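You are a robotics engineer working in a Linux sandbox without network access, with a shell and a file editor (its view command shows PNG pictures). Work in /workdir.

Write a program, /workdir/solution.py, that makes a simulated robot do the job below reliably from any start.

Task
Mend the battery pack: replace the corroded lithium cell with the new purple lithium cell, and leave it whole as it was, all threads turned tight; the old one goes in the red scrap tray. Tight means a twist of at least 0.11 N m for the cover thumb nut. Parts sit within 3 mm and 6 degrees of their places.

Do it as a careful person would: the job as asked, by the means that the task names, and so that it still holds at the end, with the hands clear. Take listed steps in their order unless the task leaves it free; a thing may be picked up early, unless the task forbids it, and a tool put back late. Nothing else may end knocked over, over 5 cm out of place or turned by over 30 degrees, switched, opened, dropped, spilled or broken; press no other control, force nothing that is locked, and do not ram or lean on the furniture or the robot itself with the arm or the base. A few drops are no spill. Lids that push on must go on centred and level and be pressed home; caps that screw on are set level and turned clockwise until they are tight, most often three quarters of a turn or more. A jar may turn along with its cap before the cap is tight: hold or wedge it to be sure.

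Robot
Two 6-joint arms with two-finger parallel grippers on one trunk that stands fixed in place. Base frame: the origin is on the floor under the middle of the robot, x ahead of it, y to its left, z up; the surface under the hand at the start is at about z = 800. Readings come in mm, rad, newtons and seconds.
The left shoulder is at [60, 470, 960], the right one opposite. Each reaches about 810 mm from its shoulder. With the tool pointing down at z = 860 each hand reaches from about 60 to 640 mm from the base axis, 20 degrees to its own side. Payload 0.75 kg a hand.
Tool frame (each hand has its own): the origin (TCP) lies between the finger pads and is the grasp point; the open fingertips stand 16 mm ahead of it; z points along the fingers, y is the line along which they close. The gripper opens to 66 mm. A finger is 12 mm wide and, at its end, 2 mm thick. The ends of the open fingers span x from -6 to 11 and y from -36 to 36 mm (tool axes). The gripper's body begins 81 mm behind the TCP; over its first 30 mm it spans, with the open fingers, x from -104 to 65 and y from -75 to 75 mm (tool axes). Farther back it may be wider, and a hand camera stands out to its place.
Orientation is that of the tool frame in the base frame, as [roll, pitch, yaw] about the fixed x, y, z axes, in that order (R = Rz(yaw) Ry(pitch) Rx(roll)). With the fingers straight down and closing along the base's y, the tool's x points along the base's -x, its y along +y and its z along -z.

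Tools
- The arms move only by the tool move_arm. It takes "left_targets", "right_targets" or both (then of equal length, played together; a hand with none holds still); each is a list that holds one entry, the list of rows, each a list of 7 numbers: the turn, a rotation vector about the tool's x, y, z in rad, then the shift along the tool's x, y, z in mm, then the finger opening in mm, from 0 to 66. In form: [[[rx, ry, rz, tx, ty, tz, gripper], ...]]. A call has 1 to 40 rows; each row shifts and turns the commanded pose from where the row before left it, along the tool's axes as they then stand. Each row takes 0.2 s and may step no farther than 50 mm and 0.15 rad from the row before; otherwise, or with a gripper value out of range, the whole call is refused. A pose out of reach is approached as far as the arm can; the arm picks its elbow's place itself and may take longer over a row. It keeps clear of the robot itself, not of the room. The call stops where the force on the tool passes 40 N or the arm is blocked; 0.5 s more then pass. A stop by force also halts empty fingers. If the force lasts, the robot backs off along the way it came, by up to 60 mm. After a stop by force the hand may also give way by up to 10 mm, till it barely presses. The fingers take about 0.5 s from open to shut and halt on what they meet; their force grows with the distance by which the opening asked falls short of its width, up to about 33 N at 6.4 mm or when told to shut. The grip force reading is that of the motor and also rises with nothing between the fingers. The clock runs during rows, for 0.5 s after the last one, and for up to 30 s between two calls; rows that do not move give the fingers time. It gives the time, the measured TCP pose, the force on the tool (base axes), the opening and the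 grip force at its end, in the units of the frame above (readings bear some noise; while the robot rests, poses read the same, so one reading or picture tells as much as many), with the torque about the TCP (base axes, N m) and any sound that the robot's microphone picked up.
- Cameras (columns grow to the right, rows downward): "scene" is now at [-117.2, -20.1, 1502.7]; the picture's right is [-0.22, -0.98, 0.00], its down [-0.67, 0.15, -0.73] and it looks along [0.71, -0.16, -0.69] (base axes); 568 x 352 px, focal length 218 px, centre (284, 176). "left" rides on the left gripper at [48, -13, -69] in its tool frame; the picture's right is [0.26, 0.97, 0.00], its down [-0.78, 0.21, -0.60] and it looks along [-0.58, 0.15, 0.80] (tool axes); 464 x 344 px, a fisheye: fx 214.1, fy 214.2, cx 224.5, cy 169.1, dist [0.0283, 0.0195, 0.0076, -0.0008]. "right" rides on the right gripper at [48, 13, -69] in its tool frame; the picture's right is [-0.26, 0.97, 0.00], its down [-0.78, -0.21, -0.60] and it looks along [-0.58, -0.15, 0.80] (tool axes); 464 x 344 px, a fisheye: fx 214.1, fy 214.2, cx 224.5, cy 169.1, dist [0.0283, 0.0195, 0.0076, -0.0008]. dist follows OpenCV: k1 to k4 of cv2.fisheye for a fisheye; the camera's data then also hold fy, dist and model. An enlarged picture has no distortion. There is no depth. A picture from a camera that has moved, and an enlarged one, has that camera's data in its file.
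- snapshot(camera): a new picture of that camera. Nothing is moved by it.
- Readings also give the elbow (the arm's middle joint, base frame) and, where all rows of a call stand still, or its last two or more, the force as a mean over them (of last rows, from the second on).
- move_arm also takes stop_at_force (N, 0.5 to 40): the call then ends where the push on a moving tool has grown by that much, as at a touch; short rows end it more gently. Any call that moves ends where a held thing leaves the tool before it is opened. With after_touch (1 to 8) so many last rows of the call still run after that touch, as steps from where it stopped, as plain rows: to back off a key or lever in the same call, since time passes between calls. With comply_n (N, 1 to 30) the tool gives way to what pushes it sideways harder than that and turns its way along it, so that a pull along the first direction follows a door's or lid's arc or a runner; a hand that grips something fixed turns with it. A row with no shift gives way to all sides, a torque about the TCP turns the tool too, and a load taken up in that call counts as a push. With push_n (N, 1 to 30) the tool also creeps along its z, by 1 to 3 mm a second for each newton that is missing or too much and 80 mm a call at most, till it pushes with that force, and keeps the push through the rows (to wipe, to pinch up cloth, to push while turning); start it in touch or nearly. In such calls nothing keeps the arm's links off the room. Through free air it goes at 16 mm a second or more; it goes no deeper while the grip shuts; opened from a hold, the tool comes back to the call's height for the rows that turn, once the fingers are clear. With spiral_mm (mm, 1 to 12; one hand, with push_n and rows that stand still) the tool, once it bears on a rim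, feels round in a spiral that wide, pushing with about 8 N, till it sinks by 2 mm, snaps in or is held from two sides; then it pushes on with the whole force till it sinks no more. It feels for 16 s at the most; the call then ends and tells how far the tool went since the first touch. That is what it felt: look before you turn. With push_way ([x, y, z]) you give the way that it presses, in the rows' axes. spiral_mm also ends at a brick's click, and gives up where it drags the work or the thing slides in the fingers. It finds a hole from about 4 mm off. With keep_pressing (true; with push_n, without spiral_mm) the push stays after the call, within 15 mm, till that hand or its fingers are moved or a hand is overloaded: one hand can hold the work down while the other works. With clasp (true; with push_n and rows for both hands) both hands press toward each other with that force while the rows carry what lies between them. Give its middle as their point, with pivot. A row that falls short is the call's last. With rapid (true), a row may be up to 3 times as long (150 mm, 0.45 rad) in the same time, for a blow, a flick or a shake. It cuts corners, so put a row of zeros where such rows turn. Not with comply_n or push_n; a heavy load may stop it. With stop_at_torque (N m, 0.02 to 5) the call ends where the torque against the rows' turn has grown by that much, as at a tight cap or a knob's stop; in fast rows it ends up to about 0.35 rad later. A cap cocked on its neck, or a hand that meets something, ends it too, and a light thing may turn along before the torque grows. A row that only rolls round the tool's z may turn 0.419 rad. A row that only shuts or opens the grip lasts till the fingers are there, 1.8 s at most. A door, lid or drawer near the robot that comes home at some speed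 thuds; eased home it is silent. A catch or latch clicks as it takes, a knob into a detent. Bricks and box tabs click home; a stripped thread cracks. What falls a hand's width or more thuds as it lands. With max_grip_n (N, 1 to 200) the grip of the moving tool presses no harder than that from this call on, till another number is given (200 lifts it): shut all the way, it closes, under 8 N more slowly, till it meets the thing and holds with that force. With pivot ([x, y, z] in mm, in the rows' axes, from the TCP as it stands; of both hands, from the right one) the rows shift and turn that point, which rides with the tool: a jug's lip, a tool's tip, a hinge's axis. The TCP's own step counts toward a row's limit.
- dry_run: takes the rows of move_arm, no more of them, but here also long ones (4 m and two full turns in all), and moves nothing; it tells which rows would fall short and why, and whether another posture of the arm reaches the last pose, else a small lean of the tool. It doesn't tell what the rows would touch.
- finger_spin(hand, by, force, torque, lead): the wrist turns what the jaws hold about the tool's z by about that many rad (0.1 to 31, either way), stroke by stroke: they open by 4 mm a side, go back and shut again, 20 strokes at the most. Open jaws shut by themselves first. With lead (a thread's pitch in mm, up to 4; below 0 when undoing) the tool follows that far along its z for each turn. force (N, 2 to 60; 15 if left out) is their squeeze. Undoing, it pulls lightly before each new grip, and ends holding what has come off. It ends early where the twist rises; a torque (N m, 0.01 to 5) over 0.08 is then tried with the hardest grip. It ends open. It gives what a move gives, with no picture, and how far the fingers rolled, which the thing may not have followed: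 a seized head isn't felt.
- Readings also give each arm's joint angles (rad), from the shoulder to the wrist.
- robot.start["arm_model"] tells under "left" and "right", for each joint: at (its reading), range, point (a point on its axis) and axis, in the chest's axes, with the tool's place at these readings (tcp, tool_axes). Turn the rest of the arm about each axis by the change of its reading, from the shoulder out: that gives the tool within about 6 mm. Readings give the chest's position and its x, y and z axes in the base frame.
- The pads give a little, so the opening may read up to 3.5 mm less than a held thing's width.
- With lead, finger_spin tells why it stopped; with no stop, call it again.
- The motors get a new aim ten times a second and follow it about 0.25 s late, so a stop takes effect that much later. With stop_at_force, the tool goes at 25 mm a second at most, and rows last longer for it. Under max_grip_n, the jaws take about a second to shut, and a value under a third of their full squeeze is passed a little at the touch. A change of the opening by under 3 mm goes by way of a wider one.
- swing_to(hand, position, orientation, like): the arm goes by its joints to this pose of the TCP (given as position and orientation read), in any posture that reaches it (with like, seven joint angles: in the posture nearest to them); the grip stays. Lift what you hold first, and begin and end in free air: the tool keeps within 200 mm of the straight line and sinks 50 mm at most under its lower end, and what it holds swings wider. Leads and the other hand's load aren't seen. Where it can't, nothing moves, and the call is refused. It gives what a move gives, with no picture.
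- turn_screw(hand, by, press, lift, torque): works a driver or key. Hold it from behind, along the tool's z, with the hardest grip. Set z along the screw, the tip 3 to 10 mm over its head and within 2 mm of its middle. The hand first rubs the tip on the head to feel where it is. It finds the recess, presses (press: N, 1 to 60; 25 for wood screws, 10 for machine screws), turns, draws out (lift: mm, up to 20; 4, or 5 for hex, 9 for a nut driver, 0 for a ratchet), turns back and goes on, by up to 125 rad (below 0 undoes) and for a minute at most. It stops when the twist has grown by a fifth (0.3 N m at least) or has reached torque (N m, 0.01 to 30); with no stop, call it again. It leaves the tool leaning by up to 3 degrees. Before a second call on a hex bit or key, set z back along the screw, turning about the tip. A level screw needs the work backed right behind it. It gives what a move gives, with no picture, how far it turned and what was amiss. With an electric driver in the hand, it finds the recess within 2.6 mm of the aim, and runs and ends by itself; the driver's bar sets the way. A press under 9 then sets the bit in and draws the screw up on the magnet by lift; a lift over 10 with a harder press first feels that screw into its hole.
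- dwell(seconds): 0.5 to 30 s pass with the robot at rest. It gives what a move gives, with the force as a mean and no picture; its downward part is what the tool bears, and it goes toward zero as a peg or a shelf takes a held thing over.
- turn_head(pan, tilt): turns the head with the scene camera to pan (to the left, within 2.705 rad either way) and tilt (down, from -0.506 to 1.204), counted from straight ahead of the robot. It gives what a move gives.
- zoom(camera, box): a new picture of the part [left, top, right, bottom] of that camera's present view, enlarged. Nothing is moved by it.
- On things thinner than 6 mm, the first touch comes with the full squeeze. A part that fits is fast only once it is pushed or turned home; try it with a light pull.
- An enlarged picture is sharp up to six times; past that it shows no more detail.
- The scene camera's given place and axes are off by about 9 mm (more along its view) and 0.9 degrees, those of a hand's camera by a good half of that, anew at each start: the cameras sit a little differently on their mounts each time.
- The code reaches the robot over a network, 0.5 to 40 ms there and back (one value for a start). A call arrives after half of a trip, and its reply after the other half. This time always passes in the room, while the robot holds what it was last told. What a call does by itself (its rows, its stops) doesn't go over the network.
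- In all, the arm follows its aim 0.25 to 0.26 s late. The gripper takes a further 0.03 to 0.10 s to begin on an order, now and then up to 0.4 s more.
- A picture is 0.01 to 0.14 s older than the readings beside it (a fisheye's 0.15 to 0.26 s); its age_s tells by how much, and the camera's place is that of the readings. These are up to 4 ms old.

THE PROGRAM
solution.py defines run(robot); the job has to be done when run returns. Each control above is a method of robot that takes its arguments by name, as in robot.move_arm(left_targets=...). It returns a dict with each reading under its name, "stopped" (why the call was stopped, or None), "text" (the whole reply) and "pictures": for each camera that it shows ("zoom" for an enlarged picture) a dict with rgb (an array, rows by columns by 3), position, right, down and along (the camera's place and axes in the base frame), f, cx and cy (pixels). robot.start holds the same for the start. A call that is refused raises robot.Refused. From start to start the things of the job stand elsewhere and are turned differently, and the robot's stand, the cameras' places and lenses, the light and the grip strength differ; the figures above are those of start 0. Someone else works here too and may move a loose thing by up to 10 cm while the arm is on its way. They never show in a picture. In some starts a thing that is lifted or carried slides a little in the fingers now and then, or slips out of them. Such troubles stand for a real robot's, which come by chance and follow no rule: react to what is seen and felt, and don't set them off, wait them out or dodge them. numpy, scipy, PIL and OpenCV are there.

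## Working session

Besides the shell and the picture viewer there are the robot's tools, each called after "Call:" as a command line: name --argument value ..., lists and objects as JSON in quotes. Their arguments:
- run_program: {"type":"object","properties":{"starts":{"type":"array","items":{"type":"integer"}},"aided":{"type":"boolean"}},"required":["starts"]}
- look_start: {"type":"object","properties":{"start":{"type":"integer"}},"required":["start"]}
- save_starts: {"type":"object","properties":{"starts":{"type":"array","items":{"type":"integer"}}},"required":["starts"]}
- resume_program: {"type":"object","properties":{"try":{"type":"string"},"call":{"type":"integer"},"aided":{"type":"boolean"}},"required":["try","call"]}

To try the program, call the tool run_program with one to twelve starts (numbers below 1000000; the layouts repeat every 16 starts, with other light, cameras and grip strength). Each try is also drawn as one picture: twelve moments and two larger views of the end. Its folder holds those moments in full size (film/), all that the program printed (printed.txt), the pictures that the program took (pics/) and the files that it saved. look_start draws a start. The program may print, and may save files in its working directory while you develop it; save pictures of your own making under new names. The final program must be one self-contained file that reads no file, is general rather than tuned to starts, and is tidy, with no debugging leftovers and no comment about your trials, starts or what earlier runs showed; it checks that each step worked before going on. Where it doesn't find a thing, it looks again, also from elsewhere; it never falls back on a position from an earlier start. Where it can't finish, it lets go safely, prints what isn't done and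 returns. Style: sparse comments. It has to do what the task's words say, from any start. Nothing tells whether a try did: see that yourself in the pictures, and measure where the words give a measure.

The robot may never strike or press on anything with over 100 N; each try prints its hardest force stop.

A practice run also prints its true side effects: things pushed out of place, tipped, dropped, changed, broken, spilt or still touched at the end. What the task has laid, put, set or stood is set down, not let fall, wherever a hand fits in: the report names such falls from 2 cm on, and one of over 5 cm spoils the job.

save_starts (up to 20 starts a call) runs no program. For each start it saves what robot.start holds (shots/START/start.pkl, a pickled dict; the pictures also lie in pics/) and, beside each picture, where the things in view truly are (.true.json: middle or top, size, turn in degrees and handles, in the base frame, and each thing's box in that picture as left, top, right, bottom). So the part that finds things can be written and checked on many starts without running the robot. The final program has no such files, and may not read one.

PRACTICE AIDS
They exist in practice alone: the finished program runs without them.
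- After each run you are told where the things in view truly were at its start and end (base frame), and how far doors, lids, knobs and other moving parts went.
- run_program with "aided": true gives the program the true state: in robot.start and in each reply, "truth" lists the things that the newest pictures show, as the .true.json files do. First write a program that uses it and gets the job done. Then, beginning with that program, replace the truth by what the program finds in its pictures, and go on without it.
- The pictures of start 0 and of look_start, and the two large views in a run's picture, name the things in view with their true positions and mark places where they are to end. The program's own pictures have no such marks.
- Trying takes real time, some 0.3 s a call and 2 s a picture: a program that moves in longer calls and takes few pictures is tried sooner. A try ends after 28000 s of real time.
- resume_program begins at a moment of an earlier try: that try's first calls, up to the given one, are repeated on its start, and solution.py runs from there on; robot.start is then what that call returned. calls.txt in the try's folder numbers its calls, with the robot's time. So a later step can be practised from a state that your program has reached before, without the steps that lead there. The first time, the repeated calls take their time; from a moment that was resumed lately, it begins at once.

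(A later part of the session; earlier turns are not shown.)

```bash
cd /workdir && cat -n src/f_shop.py
```

```text
     1	
     2	
     3	# ---------------------------------------------------------------- finding and moving things
     4	
     5	def level(pose):
     6	    """The pose of a thing that has been stood on the bench."""
     7	    return Pose(at(pose.p, BENCH), yawed(pose.yaw))
     8	
     9	
    10	def spins(pose, count=16):
    11	    return [pose * Pose(R=yawed(2 * np.pi * k / count)) for k in range(count)]
    12	
    13	
    14	class Workshop:
    15	    """Both arms, the loose things and the means to find and move these."""
    16	
    17	    def __init__(self, robot, things):
    18	        self.robot, self.things = robot, things
    19	        self.arms = [Arm(robot, 'left'), Arm(robot, 'right')]
    20	        self.pack = things[0]
    21	        self.bench = self.frame = None
    22	
    23	    def loose(self, *but):
    24	        return [t for t in self.things if t.pose and not (t.fitted or t.grip or t in but)]
    25	
    26	    def place_of(self, thing):
    27	        return self.pack.pose * thing.seat if thing.fitted else thing.pose
    28	
    29	    # finding
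    30	
    31	    def park(self, arm):
    32	        rest = Pose([240, arm.side * 400, 1050], fingers_down(0))
    33	        if np.linalg.norm(arm.pose.p - rest.p) < 50:
    34	            return
    35	        if self.bench:
    36	            self.travel(arm, arm.joints(rest), keep_height=True)
    37	        else:
    38	            arm.lift(max(1.0, 1000 - arm.pose.p[2]))
    39	            arm.glide(rest, 40)
    40	
    41	    def overview(self):
    42	        if self.frame is None:
    43	            self.robot.turn_head(pan=0.0, tilt=0.9)
    44	            wide = View(self.robot.snapshot(camera='scene')['pictures']['scene'])
    45	            self.frame = wide.box(block(440, 800, BENCH, BENCH + 100) + [420, 30, 0]).tolist()
    46	        return View(self.robot.zoom(camera='scene', box=self.frame)['pictures']['zoom'])
    47	
    48	    def survey(self):
    49	        """Looks over the bench with the scene camera, for things that have moved and for clear places."""
    50	        for arm in self.arms:
    51	            self.park(arm)
    52	        view = self.overview()
    53	        bench = Bench(view, [])
    54	        for thing in self.things:
    55	            if thing.fitted or thing.fallen or thing.pose and self.shows(view, thing, 14):
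    56	                continue
    57	            if thing.pose is None or bench.clear[bench.footprint(thing)].mean() > 0.5:
    58	                for pose in self.seek([view], thing, thing.pose, 0.4)[:1]:
    59	                    self.relocate(thing, pose)
    60	        self.bench = Bench(view, self.loose(), self.bench)
    61	        log('survey', *['%s %s' % (t.name, P(t.pose)) for t in self.loose()])  #dev
    62	        sketch(view, 'survey', [t.pose(t.kind.hull) for t in self.loose()])  #dev
    63	        return view
    64	
    65	    def shows(self, view, thing, radius):
    66	        """Where the view shows the thing near its known place, or None."""
    67	        kind = thing.kind
    68	        swing = 0.0 if kind.round and not thing.pose.lying else 0.25
    69	        pose, score = search(view, kind.colour(view), kind.hull, thing.pose, radius, swing, 3.0)
    70	        log('   shows', thing.name, round(score, 2), pose.p - thing.pose.p)  #dev
    71	        return pose if score > 0.3 else None
    72	
    73	    def perched(self, thing, pose):
    74	        """Whether a part at this pose rests on the pack."""
    75	        if not thing.seat:
    76	            return False
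    77	        x, y, z = self.pack.pose.inv()(pose(UP * thing.kind.size[2] / 2))
    78	        return abs(x) < 70 and abs(y) < 32 and z > 30
    79	
    80	    def outlines(self, thing, pose):
    81	        return thing.kind.lying if pose.lying else thing.kind.perched if self.perched(thing, pose) else thing.kind.parts
    82	
    83	    def match_up(self, views, thing, pose):
    84	        """The best fit of a thing's outlines near this pose, and the share of them that match."""
    85	        kind, parts = thing.kind, self.outlines(thing, pose)
    86	        rise, tilt = (6, 0.003 if kind.round else 0.1) if self.perched(thing, pose) else (2, 0.003)
    87	        if not (pose.lying or self.perched(thing, pose)):
    88	            pose = Pose(pose.p, yawed(pose.yaw))
    89	        spread = np.array([[5, 5, rise], [tilt, tilt, 0.1]]) @ pose.R ** 2
    90	        return fit(views, parts, pose, spread.ravel(), about=UP * kind.size[2] / 2 * pose.lying)
    91	
    92	    def seek(self, views, thing, last, least, anyhow=False):
    93	        """Where the views may show a thing, the likeliest first; 'anyhow' includes lying and on the pack."""
    94	        kind, found = thing.kind, []
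    95	        start, radius = (level(last), 240) if last else (Pose([400, 0, BENCH]), 340)
    96	        others = [t.pose(t.kind.body) for t in self.loose(thing) if t is not self.pack and t.kind is not TRAY]
    97	        pack = [self.pack.pose(self.pack.kind.body)] if self.pack in self.loose(thing) else []
    98	        starts = [(start, radius, others + pack)]
    99	        if anyhow and thing.seat:
   100	            alike = [self.place_of(t)(kind.body) for t in self.things if t.kind is kind and t.fitted]
   101	            alike += [self.pack.pose(cell) for cell in CELLS if kind is CELL and gap(cell.mean(0), thing.seat.p) > 9]
   102	            top = COVER_FOOT if kind.size[2] > 60 else thing.seat.p[2] + 10 * (kind is not NUT)
   103	            starts.append((Pose(self.pack.pose(UP * top), start.R), 72, others + alike))
   104	        if anyhow and kind.round:
   105	            starts += [(pose * kind.toppled, radius, hidden) for pose, radius, hidden in starts]
   106	        for view in map(copy.copy, views):
   107	            fingers = view.hidden
   108	            for pose, radius, hidden in starts:
   109	                view.hidden = fingers | view.shadow(hidden)
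   110	                swing = 0.0 if kind.round and not pose.lying else np.pi / 2
   111	                pose, score = search(view, kind.colour(view) & (view.hidden == 0), kind.hull, pose, radius, swing,
   112	                                     allowed=last and self.bench.open)
   113	                if score > least and self.perched(thing, pose) == (pose.p[2] > BENCH + 30):
   114	                    pose, share = self.match_up([view], thing, pose)
   115	                    found.append((score + share / 2, pose))
   116	                    log('   seek', thing.name, '%.2f %.2f' % (score, share), P(pose))  #dev
   117	        return [pose for _, pose in sorted(found, key=lambda f: -f[0])]
   118	
   119	    def relocate(self, thing, pose):
   120	        thing.pose = pose
   121	
   122	    def calibrate(self, arm, thing):
   123	        kind, views = thing.kind, []
   124	        middle = thing.middle
   125	        out = arm.outward(middle)
   126	        aside = np.cross(UP, out)
   127	        arm.asked = 45.0
   128	        for shift, distance, rolls in ((-15 * out, 125, (2.4, 0.8, -0.8, -2.4)), (-60 * out, 105, (-1.0, 1.0)),
   129	                                       (55 * aside - 25 * out, 110, (0.0,)), (-55 * aside - 25 * out, 110, (0.0,))):
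   130	            height = max(0.0, BENCH + 50 - middle[2])
   131	            self.travel(arm, arm.joints(arm.facing(middle + shift + UP * height, distance), arm.read[5]), True)
   132	            for roll in rolls:
   133	                arm.roll_to(roll)
   134	                tips = [arm.pose(finger(side, arm.opening, 20)) for side in (1, -1)]
   135	                views.append(arm.look(np.vstack([thing.pose(kind.body * [1.15, 1.4, 1]), *tips])))
   136	        thing.pose = arm.calibrate(views, kind, thing.pose)
   137	        log('calibrated', arm.hand, P(thing.pose), np.degrees(arm.offsets), arm.last_fit[0][6:9], arm.chain.shoulder, 'share %.2f' % ((abs(arm.last_fit[1]) < 1).sum() / sum(t.expected for t in arm.last_fit[2] + arm.last_fit[3])))  #dev
   138	
   139	    def make_way(self, arm):
   140	        for other in self.arms:
   141	            if other is not arm:
   142	                self.park(other)
   143	
   144	    def nearest(self, place):
   145	        return min(self.arms, key=lambda arm: max(0.0, arm.stretch(place)) + 40 * (not arm.calibrated))
   146	
   147	    def prepare(self, arm):
   148	        """Clears the way for an arm and calibrates it if that is still to do."""
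   149	        self.make_way(arm)
   150	        if not arm.calibrated:
   151	            marks = [t for t in self.loose() if t.kind in (PACK, COVERED, TRAY, COVER) and not t.fallen]
   152	            self.calibrate(arm, min(marks, key=lambda t: max(0.0, arm.stretch(t.pose.p)) + 30 * (t.kind is TRAY)))
   153	
   154	    def both_sides(self, arm, middle, yaw=None, points=None):
   155	        """Two views of a place with the hand's camera, from opposite sides and across 'yaw'."""
   156	        self.make_way(arm)
   157	        stance = arm.facing(middle, max(100.0, BENCH + 140 - middle[2]))
   158	        across = 0.0 if yaw is None else wrap(stance.yaw - yaw, np.pi) * arm.side
   159	        rolls = np.clip(wrap(np.array([1, -1]) * np.pi / 2 - across), -2.8, 2.8)
   160	        arm.asked = 66.0
   161	        self.travel(arm, arm.joints(stance, arm.read[5]), True)
   162	        views = []
   163	        for roll in sorted(rolls, key=lambda roll: abs(roll - arm.read[5])):
   164	            arm.roll_to(roll)
   165	            views.append(arm.look(points, 20))
   166	        return views
   167	
   168	    def scout(self, thing, last):
   169	        """Looks for a thing from one place after another, and yields where it may be."""
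   170	        places = [np.array([400, y, BENCH]) for y in (50, -150, 250, 430)]
   171	        if last:
   172	            places = [at(last.p, BENCH), None] + sorted(places, key=lambda place: gap(place, last.p))[:2]
   173	        for place in places:
   174	            if place is None:
   175	                views = [self.survey()]
   176	            elif min(arm.stretch(place) for arm in self.arms) < 60:
   177	                views = self.both_sides(self.nearest(place), place + UP * 100)
   178	            else:
   179	                continue
   180	            tried = []
   181	            for pose in self.seek(views, thing, last, 0.25, bool(last)):
   182	                if len(tried) < 3 and all(gap(pose.p, p.p) > 8 or pose.lying != p.lying for p in tried):
   183	                    tried.append(pose)
   184	                    yield pose
   185	
   186	    def sight(self, arm, thing):
   187	        """Measures a thing's pose with the hand's camera, looking for it if need be; gives the views."""
   188	        kind, last = thing.kind, thing.pose
   189	        seat = [self.pack.pose * thing.seat] if thing.fallen and thing.seat else []
   190	        for guess in chain([pose for pose in seat if gap(pose.p, last.p) < 30], [last], self.scout(thing, last)):
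   191	            self.relocate(thing, guess)
   192	            views = self.both_sides(arm, thing.middle, None if kind.round else guess.yaw, guess(kind.body))
   193	            poses = [guess] + [self.shows(view, thing, 24) for view in views]
   194	            fits = [self.match_up(views, thing, pose) for pose in poses if pose]
   195	            pose, share = max(fits, key=lambda f: f[1])
   196	            if share < 0.8 and not kind.round:
   197	                fits += [self.match_up(views, thing, pose * Pose([x, 0, 0])) for x in (-24, -12, 12, 24)]
   198	                pose, share = max(fits, key=lambda f: f[1])
   199	            log('sight', arm.hand, thing.name, P(pose), 'share', np.array([f[1] for f in fits]), 'moved', pose.p - thing.pose.p)  #dev
   200	            for v in views: sketch(v, 'sight', [pose(p.corners) for p in kind.parts])  #dev
   201	            self.relocate(thing, pose if share > 0.62 else last)
   202	            if share > 0.62:
   203	                if kind is CELL and pose.lying:
   204	                    self.find_plus(arm, thing)
   205	                return views
   206	        raise Failed(f'{thing.name} was not found')
   207	
   208	    def find_plus(self, arm, cell):
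   209	        """Takes for the top of a lying cell the end where the wrap reaches round the rim."""
   210	        axis, shares = cell.pose.R[:, 2], []
   211	        for height, way in ((1, -1), (63, 1)):
   212	            face = cell.pose(np.vstack([drum(0, radius, height) for radius in (5, 7)]))
   213	            views = self.both_sides(arm, face.mean(0) + 45 * way * axis, np.arctan2(axis[0], -axis[1]), face)
   214	            view = max(views, key=lambda view: way * view.eye.p @ axis)
   215	            shares.append(sample(purple(view), view.pixels(face[face[:, 2] < cell.middle[2]]), 0).mean())
   216	            sketch(view, 'ends', [face])  #dev
   217	        log('ends', shares)  #dev
   218	        if shares[0] > shares[1]:
   219	            cell.pose = cell.pose * Pose(UP * CELL.size[2], rot([np.pi, 0, 0]))
   220	
   221	    def regard(self, arm, spread=(3, 1, 3, 0.02, 0.1, 0.02)):
   222	        """Measures how the held thing sits in the fingers."""
   223	        thing = arm.load
   224	        view = arm.look((arm.pose * thing.grip)(thing.kind.body), 22)
   225	        if thing.kind.round:
   226	            view.hidden[:] = 0
   227	        fits, held = [], view.tool * thing.grip
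   228	        for slid in (0, 0.12, 0.24):
   229	            for way in (-UP, view.tool.R[:, 2]):
   230	                if not fits or slid and max(share for _, share in fits) < 0.85:
   231	                    fits.append(fit([view], thing.kind.held, held.moved(way * slid * thing.kind.size[2]), spread,
   232	                                    (9, 5, 2.5, 1.2) if slid else (4, 2.5, 1.5, 1.2)))
   233	        pose, share = max(fits, key=lambda f: f[1])
   234	        grip = view.tool.inv() * pose  #dev
   235	        log('regard', thing.name, 'share %.2f' % share, (thing.grip.inv() * grip).p, np.degrees(rotvec((thing.grip.inv() * grip).R)), 'grip', grip.p)  #dev
   236	        sketch(view, 'regard', [pose(p.corners) for p in thing.kind.held])  #dev
   237	        if share > 0.5:
   238	            thing.grip = view.tool.inv() * pose
   239	
   240	    # planning
   241	
   242	    def spots(self, thing, arms, near):
   243	        """Clear places for a thing, with their costs. It is within the upright reach of the first arm there."""
   244	        bench, kind = self.bench, thing.kind
   245	        room = bench.room(self.loose(thing), thing)
   246	        if thing is not self.pack:
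   247	            room = np.minimum(room, cv2.distanceTransform(~bench.footprint(self.pack) * np.uint8(1),
   248	                                                          cv2.DIST_L2, 5) * bench.STEP - 30)
   249	        yaws = [0.0] if kind.round else np.arange(6) * np.pi / 6
   250	        goals = []
   251	        for yaw in [thing.pose.yaw] if thing is self.pack else yaws:
   252	            along = [bench.GRID + heading(yaw)[:2] * (kind.size[0] - kind.size[1]) * k for k in (-0.6, 0, 0.6)]
   253	            space = np.min([bench.read(room, points) for points in along], axis=0) - kind.size[1] / 2
   254	            stretch = np.max([arms[0].stretch(points) for points in along], axis=0) + 45 * (thing is self.pack)
   255	            cost = (np.maximum(55 - space, 0) ** 2 / 20 + np.linalg.norm(bench.GRID - near[:2], axis=-1) / 10
   256	                    + np.maximum(arms[-1].stretch(bench.GRID), 0) / 4)
   257	            cost[(space < 14) | (stretch > 0) | (arms[0].stretch(bench.GRID) < -300)] = np.inf
   258	            for _ in range(3 if kind.round or thing is self.pack else 1):
   259	                best = np.unravel_index(cost.argmin(), cost.shape)
   260	                if cost[best] < np.inf:
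   261	                    place = Pose(at(bench.GRID[best], BENCH), yawed(yaw))
   262	                    turns = 16 if kind.round else 1 if thing is self.pack else 2
   263	                    goals += [(pose, cost[best]) for pose in spins(place, turns)]
   264	                    cost[np.linalg.norm(bench.GRID - bench.GRID[best], axis=-1) < 45] = np.inf
   265	        if thing.pose and thing.pose.lying and not thing.fitted:
   266	            rocked = [Pose(UP * 5, rot([0, angle, 0])) for angle in (0.6, -0.6)] if kind is NUT else [Pose()]
   267	            return ([(pose * way, cost) for pose, cost in goals for way in rocked]
   268	                    + [(pose * kind.toppled, cost + 200 + 60 * pose.R[:, 0] @ arms[0].outward(pose.p))
   269	                       for pose, cost in goals])
   270	        return goals
   271	
   272	    def grip(self, kind, lean, flip):
   273	        """The hand's pose in the frame of the thing that it holds."""
   274	        pad = np.array([0.0 if kind is NUT else 2.5, 0, TIP - 6])
   275	        return Pose(UP * (kind.tips + 6), fingers_down(flip) @ rot([0, lean, 0])) * Pose(-pad)
   276	
   277	    def plan(self, arm, thing, goals, lean=True):
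   278	        """The cheapest way for this arm to take a thing to one of the goals: cost, its pose, the grip, the goal."""
   279	        kind, place = thing.kind, self.place_of(thing)
   280	        perched = not thing.fitted and self.perched(thing, place)
   281	        ignored = [thing] + [self.pack] * (perched or not lean)
   282	        maps = [(self.bench.heights(self.loose(*ignored), margin), self.bench.heights(self.loose(), margin), weight)
   283	                for margin, weight in ((4, 10.0), (16, 1.0), (28, 0.2))]
   284	        fingers, body = hand_points(kind.width + 20)
   285	
   286	        def effort(tool, source):
   287	            q = arm.reach(tool)
   288	            if q is None or arm.reach(Pose(at(tool.p, max(tool.p[2] + 30, BENCH + 125)), tool.R)) is None:
   289	                return np.inf
   290	            cost = 2 * abs(q[5]) + 20 * max(0.0, abs(q[5]) - 2.5) + 10 * abs(q[3]) + 20 * (np.pi - tool.tilt)
   291	            for others, everything, weight in maps:
   292	                for points, grid in ((tool(fingers), others), (tool(body) - UP * 6, everything if source else others)):
   293	                    cost += weight * max(0.0, (self.bench.read(grid, points) - points[:, 2]).max())
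   294	            return cost
   295	
   296	        if not kind.round:
   297	            sources = [place]
   298	        elif perched and not place.lying:
   299	            stud = min(self.pack.pose([[STUD, 0, 0], [-STUD, 0, 0]]), key=lambda p: gap(p, place.p)) - place.p
   300	            sources = spins(Pose(place.p, yawed(np.arctan2(stud[1], stud[0]))), 2)
   301	        else:
   302	            sources = spins(place, 2 if place.lying or thing.fitted and kind is not NUT else 16)
   303	        leans = [1.57, 1.05, 0.85] if place.lying else [0, 0.3, 0.55, 0.8, 1.05] if lean and not perched else [0]
   304	        best = np.inf, None, None, None
   305	        for angle in sorted({sign * angle for angle in leans for sign in (-1, 1)}, key=abs):
   306	            for flip in [0] if kind.round else [0, np.pi]:
   307	                grip = self.grip(kind, angle, flip)
   308	                taking, source = min(((effort(pose * grip, True), pose) for pose in sources), key=lambda e: e[0])
   309	                if taking + 20 * abs(angle) * (not place.lying) >= best[0]:
   310	                    continue
   311	                giving, goal = min(((effort(pose * grip, False) + cost, pose) for pose, cost in goals),
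   312	                                   key=lambda e: e[0], default=(np.inf, None))
   313	                if taking + giving < best[0]:
   314	                    best = taking + giving, source, grip, goal
   315	        return best
   316	
   317	    # moving
   318	
   319	    def travel(self, arm, q, keep_height=False):
   320	        """Goes over all that is in the way to above the pose of these joint angles, with a load as low as may be."""
   321	        points = np.vstack(hand_points(max(arm.opening, arm.asked)))
   322	        if arm.load:
   323	            points = np.vstack([points, arm.load.grip(arm.load.kind.points)])
   324	        grid = self.bench.heights(self.loose(), 14)
   325	        grid = grid + (grid > BENCH) * arm.load.kind.size[2] / 12 if arm.load else np.maximum(grid, BENCH + 90)
   326	        line = arm.line(q, 16 if arm.load else 30)
   327	        needed = [pose.p[2] + (self.bench.read(grid, pose(points)) - pose(points)[:, 2]).max() + 14 for pose, _ in line]
   328	        if keep_height:
   329	            needed = np.maximum(needed, [pose.p[2] for pose, _ in line])
   330	        heights = maximum_filter1d(needed, 3)
   331	        for k in range(1, len(line)):
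   332	            heights[k] = max(heights[k], heights[k - 1] - 20)
   333	        for k in range(len(line) - 1, 0, -1):
   334	            heights[k - 1] = max(heights[k - 1], heights[k] - 20)
   335	        if heights[0] > arm.pose.p[2] + 2:
   336	            arm.lift(heights[0] - arm.pose.p[2], 16)
   337	        arm.go([(Pose(at(pose.p, z), pose.R), roll) for (pose, roll), z in zip(line[1:], heights[1:])])
   338	        if arm.stopped:
   339	            raise Failed('the arm met something on its way')
   340	
   341	    def confirm(self, arm, thing):
   342	        """A last look from close by at a thing that has been measured."""
   343	        view = arm.look(thing.pose(thing.kind.body), 20)
   344	        pose, share = refit(view, self.outlines(thing, thing.pose), thing.pose, [3, 3, 1, 0.003, 0.003, 0.03])
   345	        log('confirm', thing.name, '%.2f' % share, pose.p - thing.pose.p)  #dev
   346	        sketch(view, 'confirm', [pose(p.corners) for p in thing.kind.parts])  #dev
   347	        measured_twice = thing.doubted and gap(thing.doubted.p, thing.pose.p) < 3
   348	        if (share < 0.5 or gap(pose.p, thing.pose.p) > 4) and not measured_twice:
   349	            thing.doubted = thing.pose
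   350	            raise Failed(f'{thing.name} is not where it was')
   351	
   352	    def grasp(self, arm, thing, source, grip):
   353	        tool, whole = source * grip, self.pack if thing.fitted else thing
   354	        lowest = tool(hand_points(0)[0])[:, 2].min()
   355	        tool = tool.moved(UP * max(0.0, whole.pose(whole.kind.body)[:, 2].min() + 1.5 - lowest))
   356	        q = arm.joints(tool)
   357	        arm.asked = min(66.0, thing.kind.width + 20)
   358	        self.travel(arm, q)
   359	        arm.glide(tool.moved(UP * max(10.0, whole.top + 8 - lowest)), 16)
   360	        self.confirm(arm, whole)
   361	        arm.glide(tool.moved(UP * 10), 8)
   362	        blocked = arm.pose.p[2] > tool.p[2] + 17
   363	        miss = tool.p - arm.pose.p if blocked else arm.settle(q, 0.5 if thing.kind is NUT else 0.8, 4)
   364	        log('grasp', thing.name, 'miss', miss, 'q', q, 'lean %.2f' % (np.pi - tool.tilt))  #dev
   365	        if np.linalg.norm(miss) > 3.5:
   366	            arm.lift(10)
   367	            raise Failed(f'the fingers did not get round {thing.name}')
   368	        self.hold(arm, thing, source)
   369	
   370	    def hold(self, arm, thing, pose):
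   371	        arm.press(0)
   372	        if abs(arm.jaws(0) - thing.kind.width) > 3.5:
   373	            raise Failed(f'the fingers did not close on {thing.name}')
   374	        grip = arm.pose.inv() * pose
   375	        squared = Pose(R=rot(np.cross(grip.R[:, 1], [0, np.sign(grip.R[1, 1]), 0])))
   376	        thing.grip = Pose(grip.p * [1, 0, 1], squared.R @ grip.R)
   377	        arm.load = thing
   378	
   379	    def release(self, arm):
   380	        thing = arm.load
   381	        thing.pose = arm.pose * thing.grip
   382	        arm.load = thing.grip = None
   383	        arm.press(0)
   384	        arm.jaws(min(66.0, thing.kind.width + 18))
   385	
   386	    def put(self, arm, goal):
   387	        """Stands the held thing at the goal."""
   388	        thing = arm.load
   389	        self.travel(arm, arm.joints(goal * thing.grip.inv()))
   390	        self.regard(arm)
   391	        tool = goal * thing.grip.inv()
   392	        arm.glide(tool.moved(UP * 8), 10)
   393	        arm.glide(tool.moved(-UP * 6), 3)
   394	        height = (arm.pose * thing.grip).p[2] - goal.p[2]
   395	        log('put', thing.name, P(goal), 'height %.1f' % height)  #dev
   396	        if height > 6:
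   397	            raise Failed(f'{thing.name} met something where it was to stand')
   398	        self.release(arm)
   399	        thing.pose = Pose(at(thing.pose.p, goal.p[2]), goal.R if goal.lying else yawed(thing.pose.yaw))
   400	        self.withdraw(arm, thing.top)
   401	
   402	    def withdraw(self, arm, top):
   403	        """Lifts the open fingers clear of what reaches up to this height."""
   404	        arm.lift(max(20.0, top + TIP + 12 - arm.pose.p[2]), 10)
   405	
   406	    def move(self, thing, goals):
   407	        """Takes a loose thing to one of the places that goals(arm) gives, with the arm that does it best."""
   408	        costs = [self.plan(arm, thing, goals(arm))[0] + 15 * (not arm.calibrated) for arm in self.arms]
   409	        log('move', thing.name, np.array(costs))  #dev
   410	        if min(costs) > 400:
   411	            raise Failed(f'neither hand can move {thing.name}')
   412	        arm = self.arms[int(np.argmin(costs))]
   413	        self.prepare(arm)
   414	        self.sight(arm, thing)
   415	        cost, source, grip, goal = self.plan(arm, thing, goals(arm))
   416	        if cost > 400:
   417	            raise Failed(f'{thing.name} is not where the hand can take it')
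   418	        self.grasp(arm, thing, source, grip)
   419	        arm.lift(12, 4)
   420	        self.put(arm, goal)
   421	        return arm
```

```bash
cd /workdir && cat -n src/g_job.py | sed -n 1,270p
```

```text
     1	
     2	
     3	# ---------------------------------------------------------------- the job
     4	
     5	NUDGES = [np.zeros(3)] * 2 + [heading(a) for a in np.array([3, 9, 1, 7, 5, 11]) * np.pi / 6]
     6	THREAD = 5.0
     7	LEAD = 0.75 / (2 * np.pi)
     8	TIGHT = 0.14
     9	
    10	
    11	class Job(Workshop):
    12	    def __init__(self, robot):
    13	        self.tray, self.new = Thing('the scrap tray', TRAY), Thing('the new cell', CELL)
    14	        self.old = Thing('the corroded cell', OLD_CELL, Pose(UP * CELL_FOOT))
    15	        self.cover = Thing('the cover', COVER, Pose(UP * COVER_FOOT))
    16	        self.board = Thing('the contact board', BOARD, Pose(UP * BOARD_FOOT))
    17	        self.nuts = [Thing(f'thumb nut {k + 1}', NUT, Pose([x, 0, COVER_TOP])) for k, x in enumerate((STUD, -STUD))]
    18	        super().__init__(robot, [Thing('the pack', PACK), self.tray, self.new, self.cover, self.board, self.old,
    19	                                 *self.nuts])
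    20	        self.arm = self.home = None
    21	        self.undone = {nut: 0.0 for nut in self.nuts}
    22	        self.running = []
    23	
    24	    def steps(self):
    25	        return [('finding the things', self.set_up),
    26	                *[(f'taking off {nut.name}', partial(self.unscrew, nut)) for nut in self.nuts],
    27	                ('taking off the cover', partial(self.take_off, self.cover)),
    28	                ('taking off the contact board', partial(self.take_off, self.board)),
    29	                ('putting the corroded cell in the scrap tray', self.scrap),
    30	                ('putting in the new cell', partial(self.put_on, self.new, COVER_FOOT - CELL_FOOT)),
    31	                ('putting back the contact board', partial(self.put_on, self.board, STUD_TOP - BOARD_FOOT)),
    32	                ('putting back the cover', partial(self.put_on, self.cover, STUD_TOP + 3 - COVER_TOP)),
    33	                *[(f'tightening {nut.name}', partial(self.screw, nut)) for nut in self.nuts],
    34	                ('trying thumb nut 1 again', partial(self.screw, self.nuts[0])),
    35	                ('putting the pack back in its place', self.tidy)]
    36	
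    37	    def relocate(self, thing, pose):
    38	        if thing is self.pack and self.home:
    39	            studs = [[STUD, 0, 0], [-STUD, 0, 0]]
    40	            if np.linalg.norm(pose(studs) - thing.pose(studs), axis=1).min() > 25:
    41	                turn = UP * wrap(pose.yaw - thing.pose.yaw)
    42	                self.home = self.home.moved(at(pose.p - thing.pose.p, 0), turn)
    43	                log('PACK MOVED BY SOMEONE')  #dev
    44	        thing.pose = pose
    45	
    46	    def mark(self, thing, fitted):
    47	        if thing.kind is NUT and fitted and not thing.fitted:
    48	            self.undone[thing] = THREAD / LEAD
    49	        thing.fitted = fitted
    50	        closed = PACK if any(nut.fitted and self.undone[nut] < 8 for nut in self.nuts) else COVERED
    51	        self.pack.kind = closed if self.cover.fitted else BOARDED if self.board.fitted else BARE
    52	
    53	    def set_up(self):
    54	        self.survey()
    55	        for thing in (self.pack, self.tray, self.new):
    56	            thing.pose = thing.pose or next(self.scout(thing, None), None)
    57	            if thing.pose is None:
    58	                raise Failed(f'{thing.name} was not found')
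    59	        self.home = self.home or self.pack.pose
    60	        room = self.bench.room(self.loose(), None)
    61	        self.arm = max(self.arms, key=lambda arm: ((room > 40) & (arm.stretch(self.bench.GRID) < 0)).sum())
    62	        if self.bring_near(-15):
    63	            self.arm.calibrated = False
    64	        self.prepare(self.arm)
    65	
    66	    def bring_near(self, limit):
    67	        """Carries the pack into the reach of the working arm; tells whether that was needed."""
    68	        far = self.arm.stretch(self.pack.pose([nut.seat.p for nut in self.nuts])).max() > limit
    69	        if far:
    70	            self.move(self.pack, lambda arm: self.spots(self.pack, [self.arm, arm], self.pack.pose.p))
    71	        return far
    72	
    73	    def find_pack(self):
    74	        """Looks over the bench and measures the pack, which has to be within reach; gives the views of it."""
    75	        self.survey()
    76	        if self.bring_near(10):
    77	            self.survey()
    78	        views = self.sight(self.arm, self.pack)
    79	        return self.find_pack() if self.bring_near(10) else views
    80	
    81	    def aside(self, thing):
    82	        """Where a part that comes off the pack is to wait."""
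    83	        cost, source, grip, goal = self.plan(self.arm, thing, self.spots(thing, [self.arm], self.pack.pose.p), False)
    84	        if goal is None:
    85	            raise Failed(f'there is no room for {thing.name}')
    86	        return source, grip, goal
    87	
    88	    # the nuts
    89	
    90	    def close_view(self, nut):
    91	        view = self.arm.look(self.pack.pose(drum(nut.seat.p[0], 30, COVER_TOP, 100)))
    92	        if self.arm.load:
    93	            view.hidden |= view.shadow([view.tool(self.arm.load.grip(NUT.body * [1.3, 1.3, 1]))], 3)
    94	        return view
    95	
    96	    def watch_pack(self, nut):
    97	        """Measures the pack again from close over a nut; gives the view."""
    98	        pack, view = self.pack, self.close_view(nut)
    99	        pose, share = refit(view, PACK.held, pack.pose, [2, 2, 0.05, 5e-4, 5e-4, 0.15], nut.seat.p)
   100	        log('   watch share %.2f' % share, pose.p - pack.pose.p, '%.1f' % np.degrees(pose.yaw - pack.pose.yaw))  #dev
   101	        sketch(view, 'watch', [pose(SHELL)])  #dev
   102	        if share < 0.72:
   103	            raise Failed('the pack is not where it was')
   104	        pack.pose = pose
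   105	        return view
   106	
   107	    def watch_nut(self, view, nut):
   108	        """Measures how the held nut sits in the fingers."""
   109	        view.hidden[:] = 0
   110	        held, share = fit([view], NUT.held, view.tool * nut.grip, [0.3, 0.5, 3, 0.003, 0.003, 0.003], (5, 2, 1))
   111	        log('in hand %.2f' % share, (view.tool.inv() * held).p, nut.grip.p)  #dev
   112	        sketch(view, 'nut', [held(p.corners) for p in NUT.held])  #dev
   113	        if share > 0.5:
   114	            nut.grip = view.tool.inv() * held
   115	
   116	    def height_of(self, nut):
   117	        """How high the held nut is over its seat, as the camera sees both."""
   118	        view = self.close_view(nut)
   119	        pack = fit([view], PACK.held, self.pack.pose, [3, 3, 4, 5e-4, 5e-4, 0.1], about=nut.seat.p)[0]
   120	        self.watch_nut(view, nut)
   121	        log('nut height %.1f' % ((view.tool * nut.grip).p[2] - pack(nut.seat.p)[2]), pack.inv()((view.tool * nut.grip).p) - nut.seat.p)  #dev
   122	        return (view.tool * nut.grip).p[2] - pack(nut.seat.p)[2]
   123	
   124	    def round_nut(self, nut, height, roll):
   125	        """Brings the open fingers round a nut that stands this high on its stud, and closes them."""
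   126	        arm = self.arm
   127	
   128	        def goal():
   129	            return arm.joints(arm.upright(self.place_of(nut)(UP * (max(height + NUT.tips, 6.0) + TIP))), roll)
   130	
   131	        arm.asked = 28.0
   132	        if gap(arm.pose.p, self.place_of(nut).p) > 6 or arm.pose.p[2] > BENCH + 125:
   133	            self.travel(arm, np.r_[goal()[:5], arm.q[5]])
   134	        else:
   135	            arm.jaws(28)
   136	        arm.roll_to(roll)
   137	        self.watch_pack(nut)
   138	        miss = arm.chain.forward(goal())[0].p - arm.pose.p
   139	        if np.hypot(*miss[:2]) > 0.8 or not -1.3 < miss[2] < 0.7:
   140	            miss = arm.settle(goal())
   141	            log('   centre', miss)  #dev
   142	        arm.press(0)
   143	        if arm.jaws(0) < NUT.width / 2:
   144	            nut.pose, nut.fallen = self.place_of(nut), True
   145	            self.mark(nut, False)
   146	        if abs(arm.opening - NUT.width) > 3 or abs(miss[2]) > 3.5:
   147	            raise Failed(f'the fingers did not close on {nut.name}')
   148	
   149	    def unscrew(self, nut):
   150	        arm = self.arm
   151	        if not nut.fitted:
   152	            return
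   153	        self.find_pack()
   154	        goal = self.aside(nut)[2]
   155	        for _ in range(12):
   156	            self.round_nut(nut, min(THREAD, self.undone[nut] * LEAD), -arm.ROLL * arm.side)
   157	            arm.press(9)
   158	            arm.roll_to(arm.ROLL * arm.side)
   159	            log('   undo', arm.pose.p, arm.opening, arm.torque[2], arm.force)  #dev
   160	            arm.press(0)
   161	            self.undone[nut] += 2 * arm.ROLL
   162	            if self.undone[nut] * LEAD > THREAD + 0.4 and self.lift_nut(nut):
   163	                return self.put(arm, goal)
   164	        raise Failed(f'{nut.name} does not come off')
   165	
   166	    def lift_nut(self, nut):
   167	        """Lifts the nut, and tells whether it came away from the pack."""
   168	        arm = self.arm
   169	        nut.grip, arm.load = Pose(UP * (TIP + NUT.tips), fingers_down(0)), nut
   170	        self.mark(nut, False)
   171	        arm.lift(14, 3)
   172	        view, before = self.close_view(nut), self.pack.pose
   173	        fits = [fit([view], PACK.held, before.moved(UP * z), [3, 3, 5, 0.03, 0.1, 0.03]) for z in (0, 10)]
   174	        risen = max(fits, key=lambda f: f[1])[0](nut.seat.p)[2] - before(nut.seat.p)[2]
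   175	        log('lift nut: pack risen %.1f' % risen, np.array([f[1] for f in fits]))  #dev
   176	        if risen < 6:
   177	            return True
   178	        arm.lift(-14, 3)
   179	        nut.grip = arm.load = None
   180	        self.mark(nut, True)
   181	        return False
   182	
   183	    def screw(self, nut):
   184	        arm = self.arm
   185	        if not nut.fitted:
   186	            self.fetch(nut)
   187	            self.sleeve(nut)
   188	        else:
   189	            self.find_pack()
   190	        press = 11
   191	        for _ in range(16):
   192	            if arm.opening > NUT.width + 3:
   193	                self.round_nut(nut, np.clip(self.undone[nut] * LEAD, 0, THREAD), arm.ROLL * arm.side)
   194	            tight = self.run_down(nut) if self.undone[nut] > 14 else self.turn_home(nut, press)
   195	            if arm.pose.p[2] < self.lowest_grip(nut):
   196	                press = max(press - 1.5, 8)
   197	            arm.press(0)
   198	            arm.jaws(28)
   199	            if tight:
   200	                self.undone[nut] = 0.0
   201	                self.mark(nut, True)
   202	                self.watch_pack(nut)
   203	                return self.withdraw(arm, self.pack.top)
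   204	        raise Failed(f'{nut.name} does not turn tight')
   205	
   206	    def lowest_grip(self, nut):
   207	        """Below this height of the hand, its fingertips would rub on the cover."""
   208	        return self.place_of(nut).p[2] + TIP + 1.2
   209	
   210	    def turn_nut(self, nut, by):
   211	        """Turns the nut clockwise, as far as the wrist allows; tells whether it could."""
   212	        arm, before = self.arm, self.arm.read[5]
   213	        left = before * arm.side + arm.ROLL
   214	        if left > 0.1:
   215	            arm.roll(min(left, by))
   216	            self.undone[nut] -= abs(arm.read[5] - before)
   217	        return left > 0.1
   218	
   219	    def run_down(self, nut):
   220	        """One stroke on the free thread, whose torque is noted."""
   221	        self.arm.press(7)
   222	        for _ in range(2):
   223	            if self.turn_nut(nut, self.arm.ROLL):
   224	                self.running.append(self.arm.twist())
   225	        log('   run z %.1f op %.1f undone %.1f' % (self.arm.pose.p[2] - self.place_of(nut).p[2] - TIP, self.arm.opening, self.undone[nut]), np.array(self.running[-2:]))  #dev
   226	
   227	    def turn_home(self, nut, press):
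   228	        """One stroke in short steps; tells whether the nut is tight.
   229	
   230	        The hand bears down on the nut, and harder if the torque stalls, so that the pack does not turn along."""
   231	        arm, twists = self.arm, [0.0]
   232	        free = max(0.03, np.median(self.running or [0.06]))
   233	        wary = 6 if self.undone[nut] == 0 else 0
   234	        out = []  #dev
   235	        arm.press(press)
   236	        while press < 24 and self.turn_nut(nut, 0.1 if wary > 0 else 0.35 if self.undone[nut] < 8 else 1.2):
   237	            twist = arm.torque[2] - free
   238	            twists.append(arm.twist() - free if wary > 0 or twist > 0.06 else twist)
   239	            wary = 2 if twists[-1] > 0.06 else wary - 1
   240	            out.append('%.1f:%.2f' % (self.undone[nut], twists[-1]))  #dev
   241	            if arm.pose.p[2] < self.lowest_grip(nut):
   242	                log('   do z %.1f op %.1f F %.0f free %.3f' % (arm.pose.p[2] - self.lowest_grip(nut) + 1.2, arm.opening, arm.force[2], free), 'slid p%d' % press, *out[-12:])  #dev
   243	                break
   244	            if np.mean(twists[-2:]) > TIGHT or twists[-1] > TIGHT + 0.05:
   245	                log('   do z %.1f op %.1f F %.0f free %.3f' % (arm.pose.p[2] - self.lowest_grip(nut) + 1.2, arm.opening, arm.force[2], free), 'tight p%d' % press, *out[-12:])  #dev
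   246	                return True
   247	            if min(twists[-3:]) > 0.06:
   248	                press += 2
   249	                arm.press(press)
   250	        else: log('   do z %.1f op %.1f F %.0f free %.3f' % (arm.pose.p[2] - self.lowest_grip(nut) + 1.2, arm.opening, arm.force[2], free), 'None p%d' % press, *out[-12:])  #dev
   251	        return False
   252	
   253	    def sleeve(self, nut):
   254	        """Sets the held nut over the tip of its stud."""
   255	        arm, outward = self.arm, np.sign(nut.seat.p[0])
   256	        facing = Pose(R=yawed(np.pi * (outward > 0)))
   257	        tip = at(nut.seat.p, STUD_TOP)
   258	        pose = self.pack.pose * Pose(tip) * facing * nut.grip.inv()
   259	        needed = wrap(pose.yaw - arm.chain.forward(arm.joints(pose, 0.0))[0].yaw) * arm.side
   260	        facing = self.pack.pose.R @ facing.R @ yawed((np.clip(needed, -2.7, 2.7) - needed) * arm.side)
   261	
   262	        def tool(point):
   263	            return Pose(point, facing) * nut.grip.inv()
   264	
   265	        self.travel(arm, arm.joints(tool(self.pack.pose(tip - [16 * outward, 0, 0]))))
   266	        for nudge in NUDGES + NUDGES[2:]:
   267	            arm.settle(tool(self.pack.pose(tip + [-16 * outward, 0, 3])), 2.0, 2)
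   268	            view = self.watch_pack(nut)
   269	            self.watch_nut(view, nut)
   270	            expected = self.pack.pose * Pose(tip)
```

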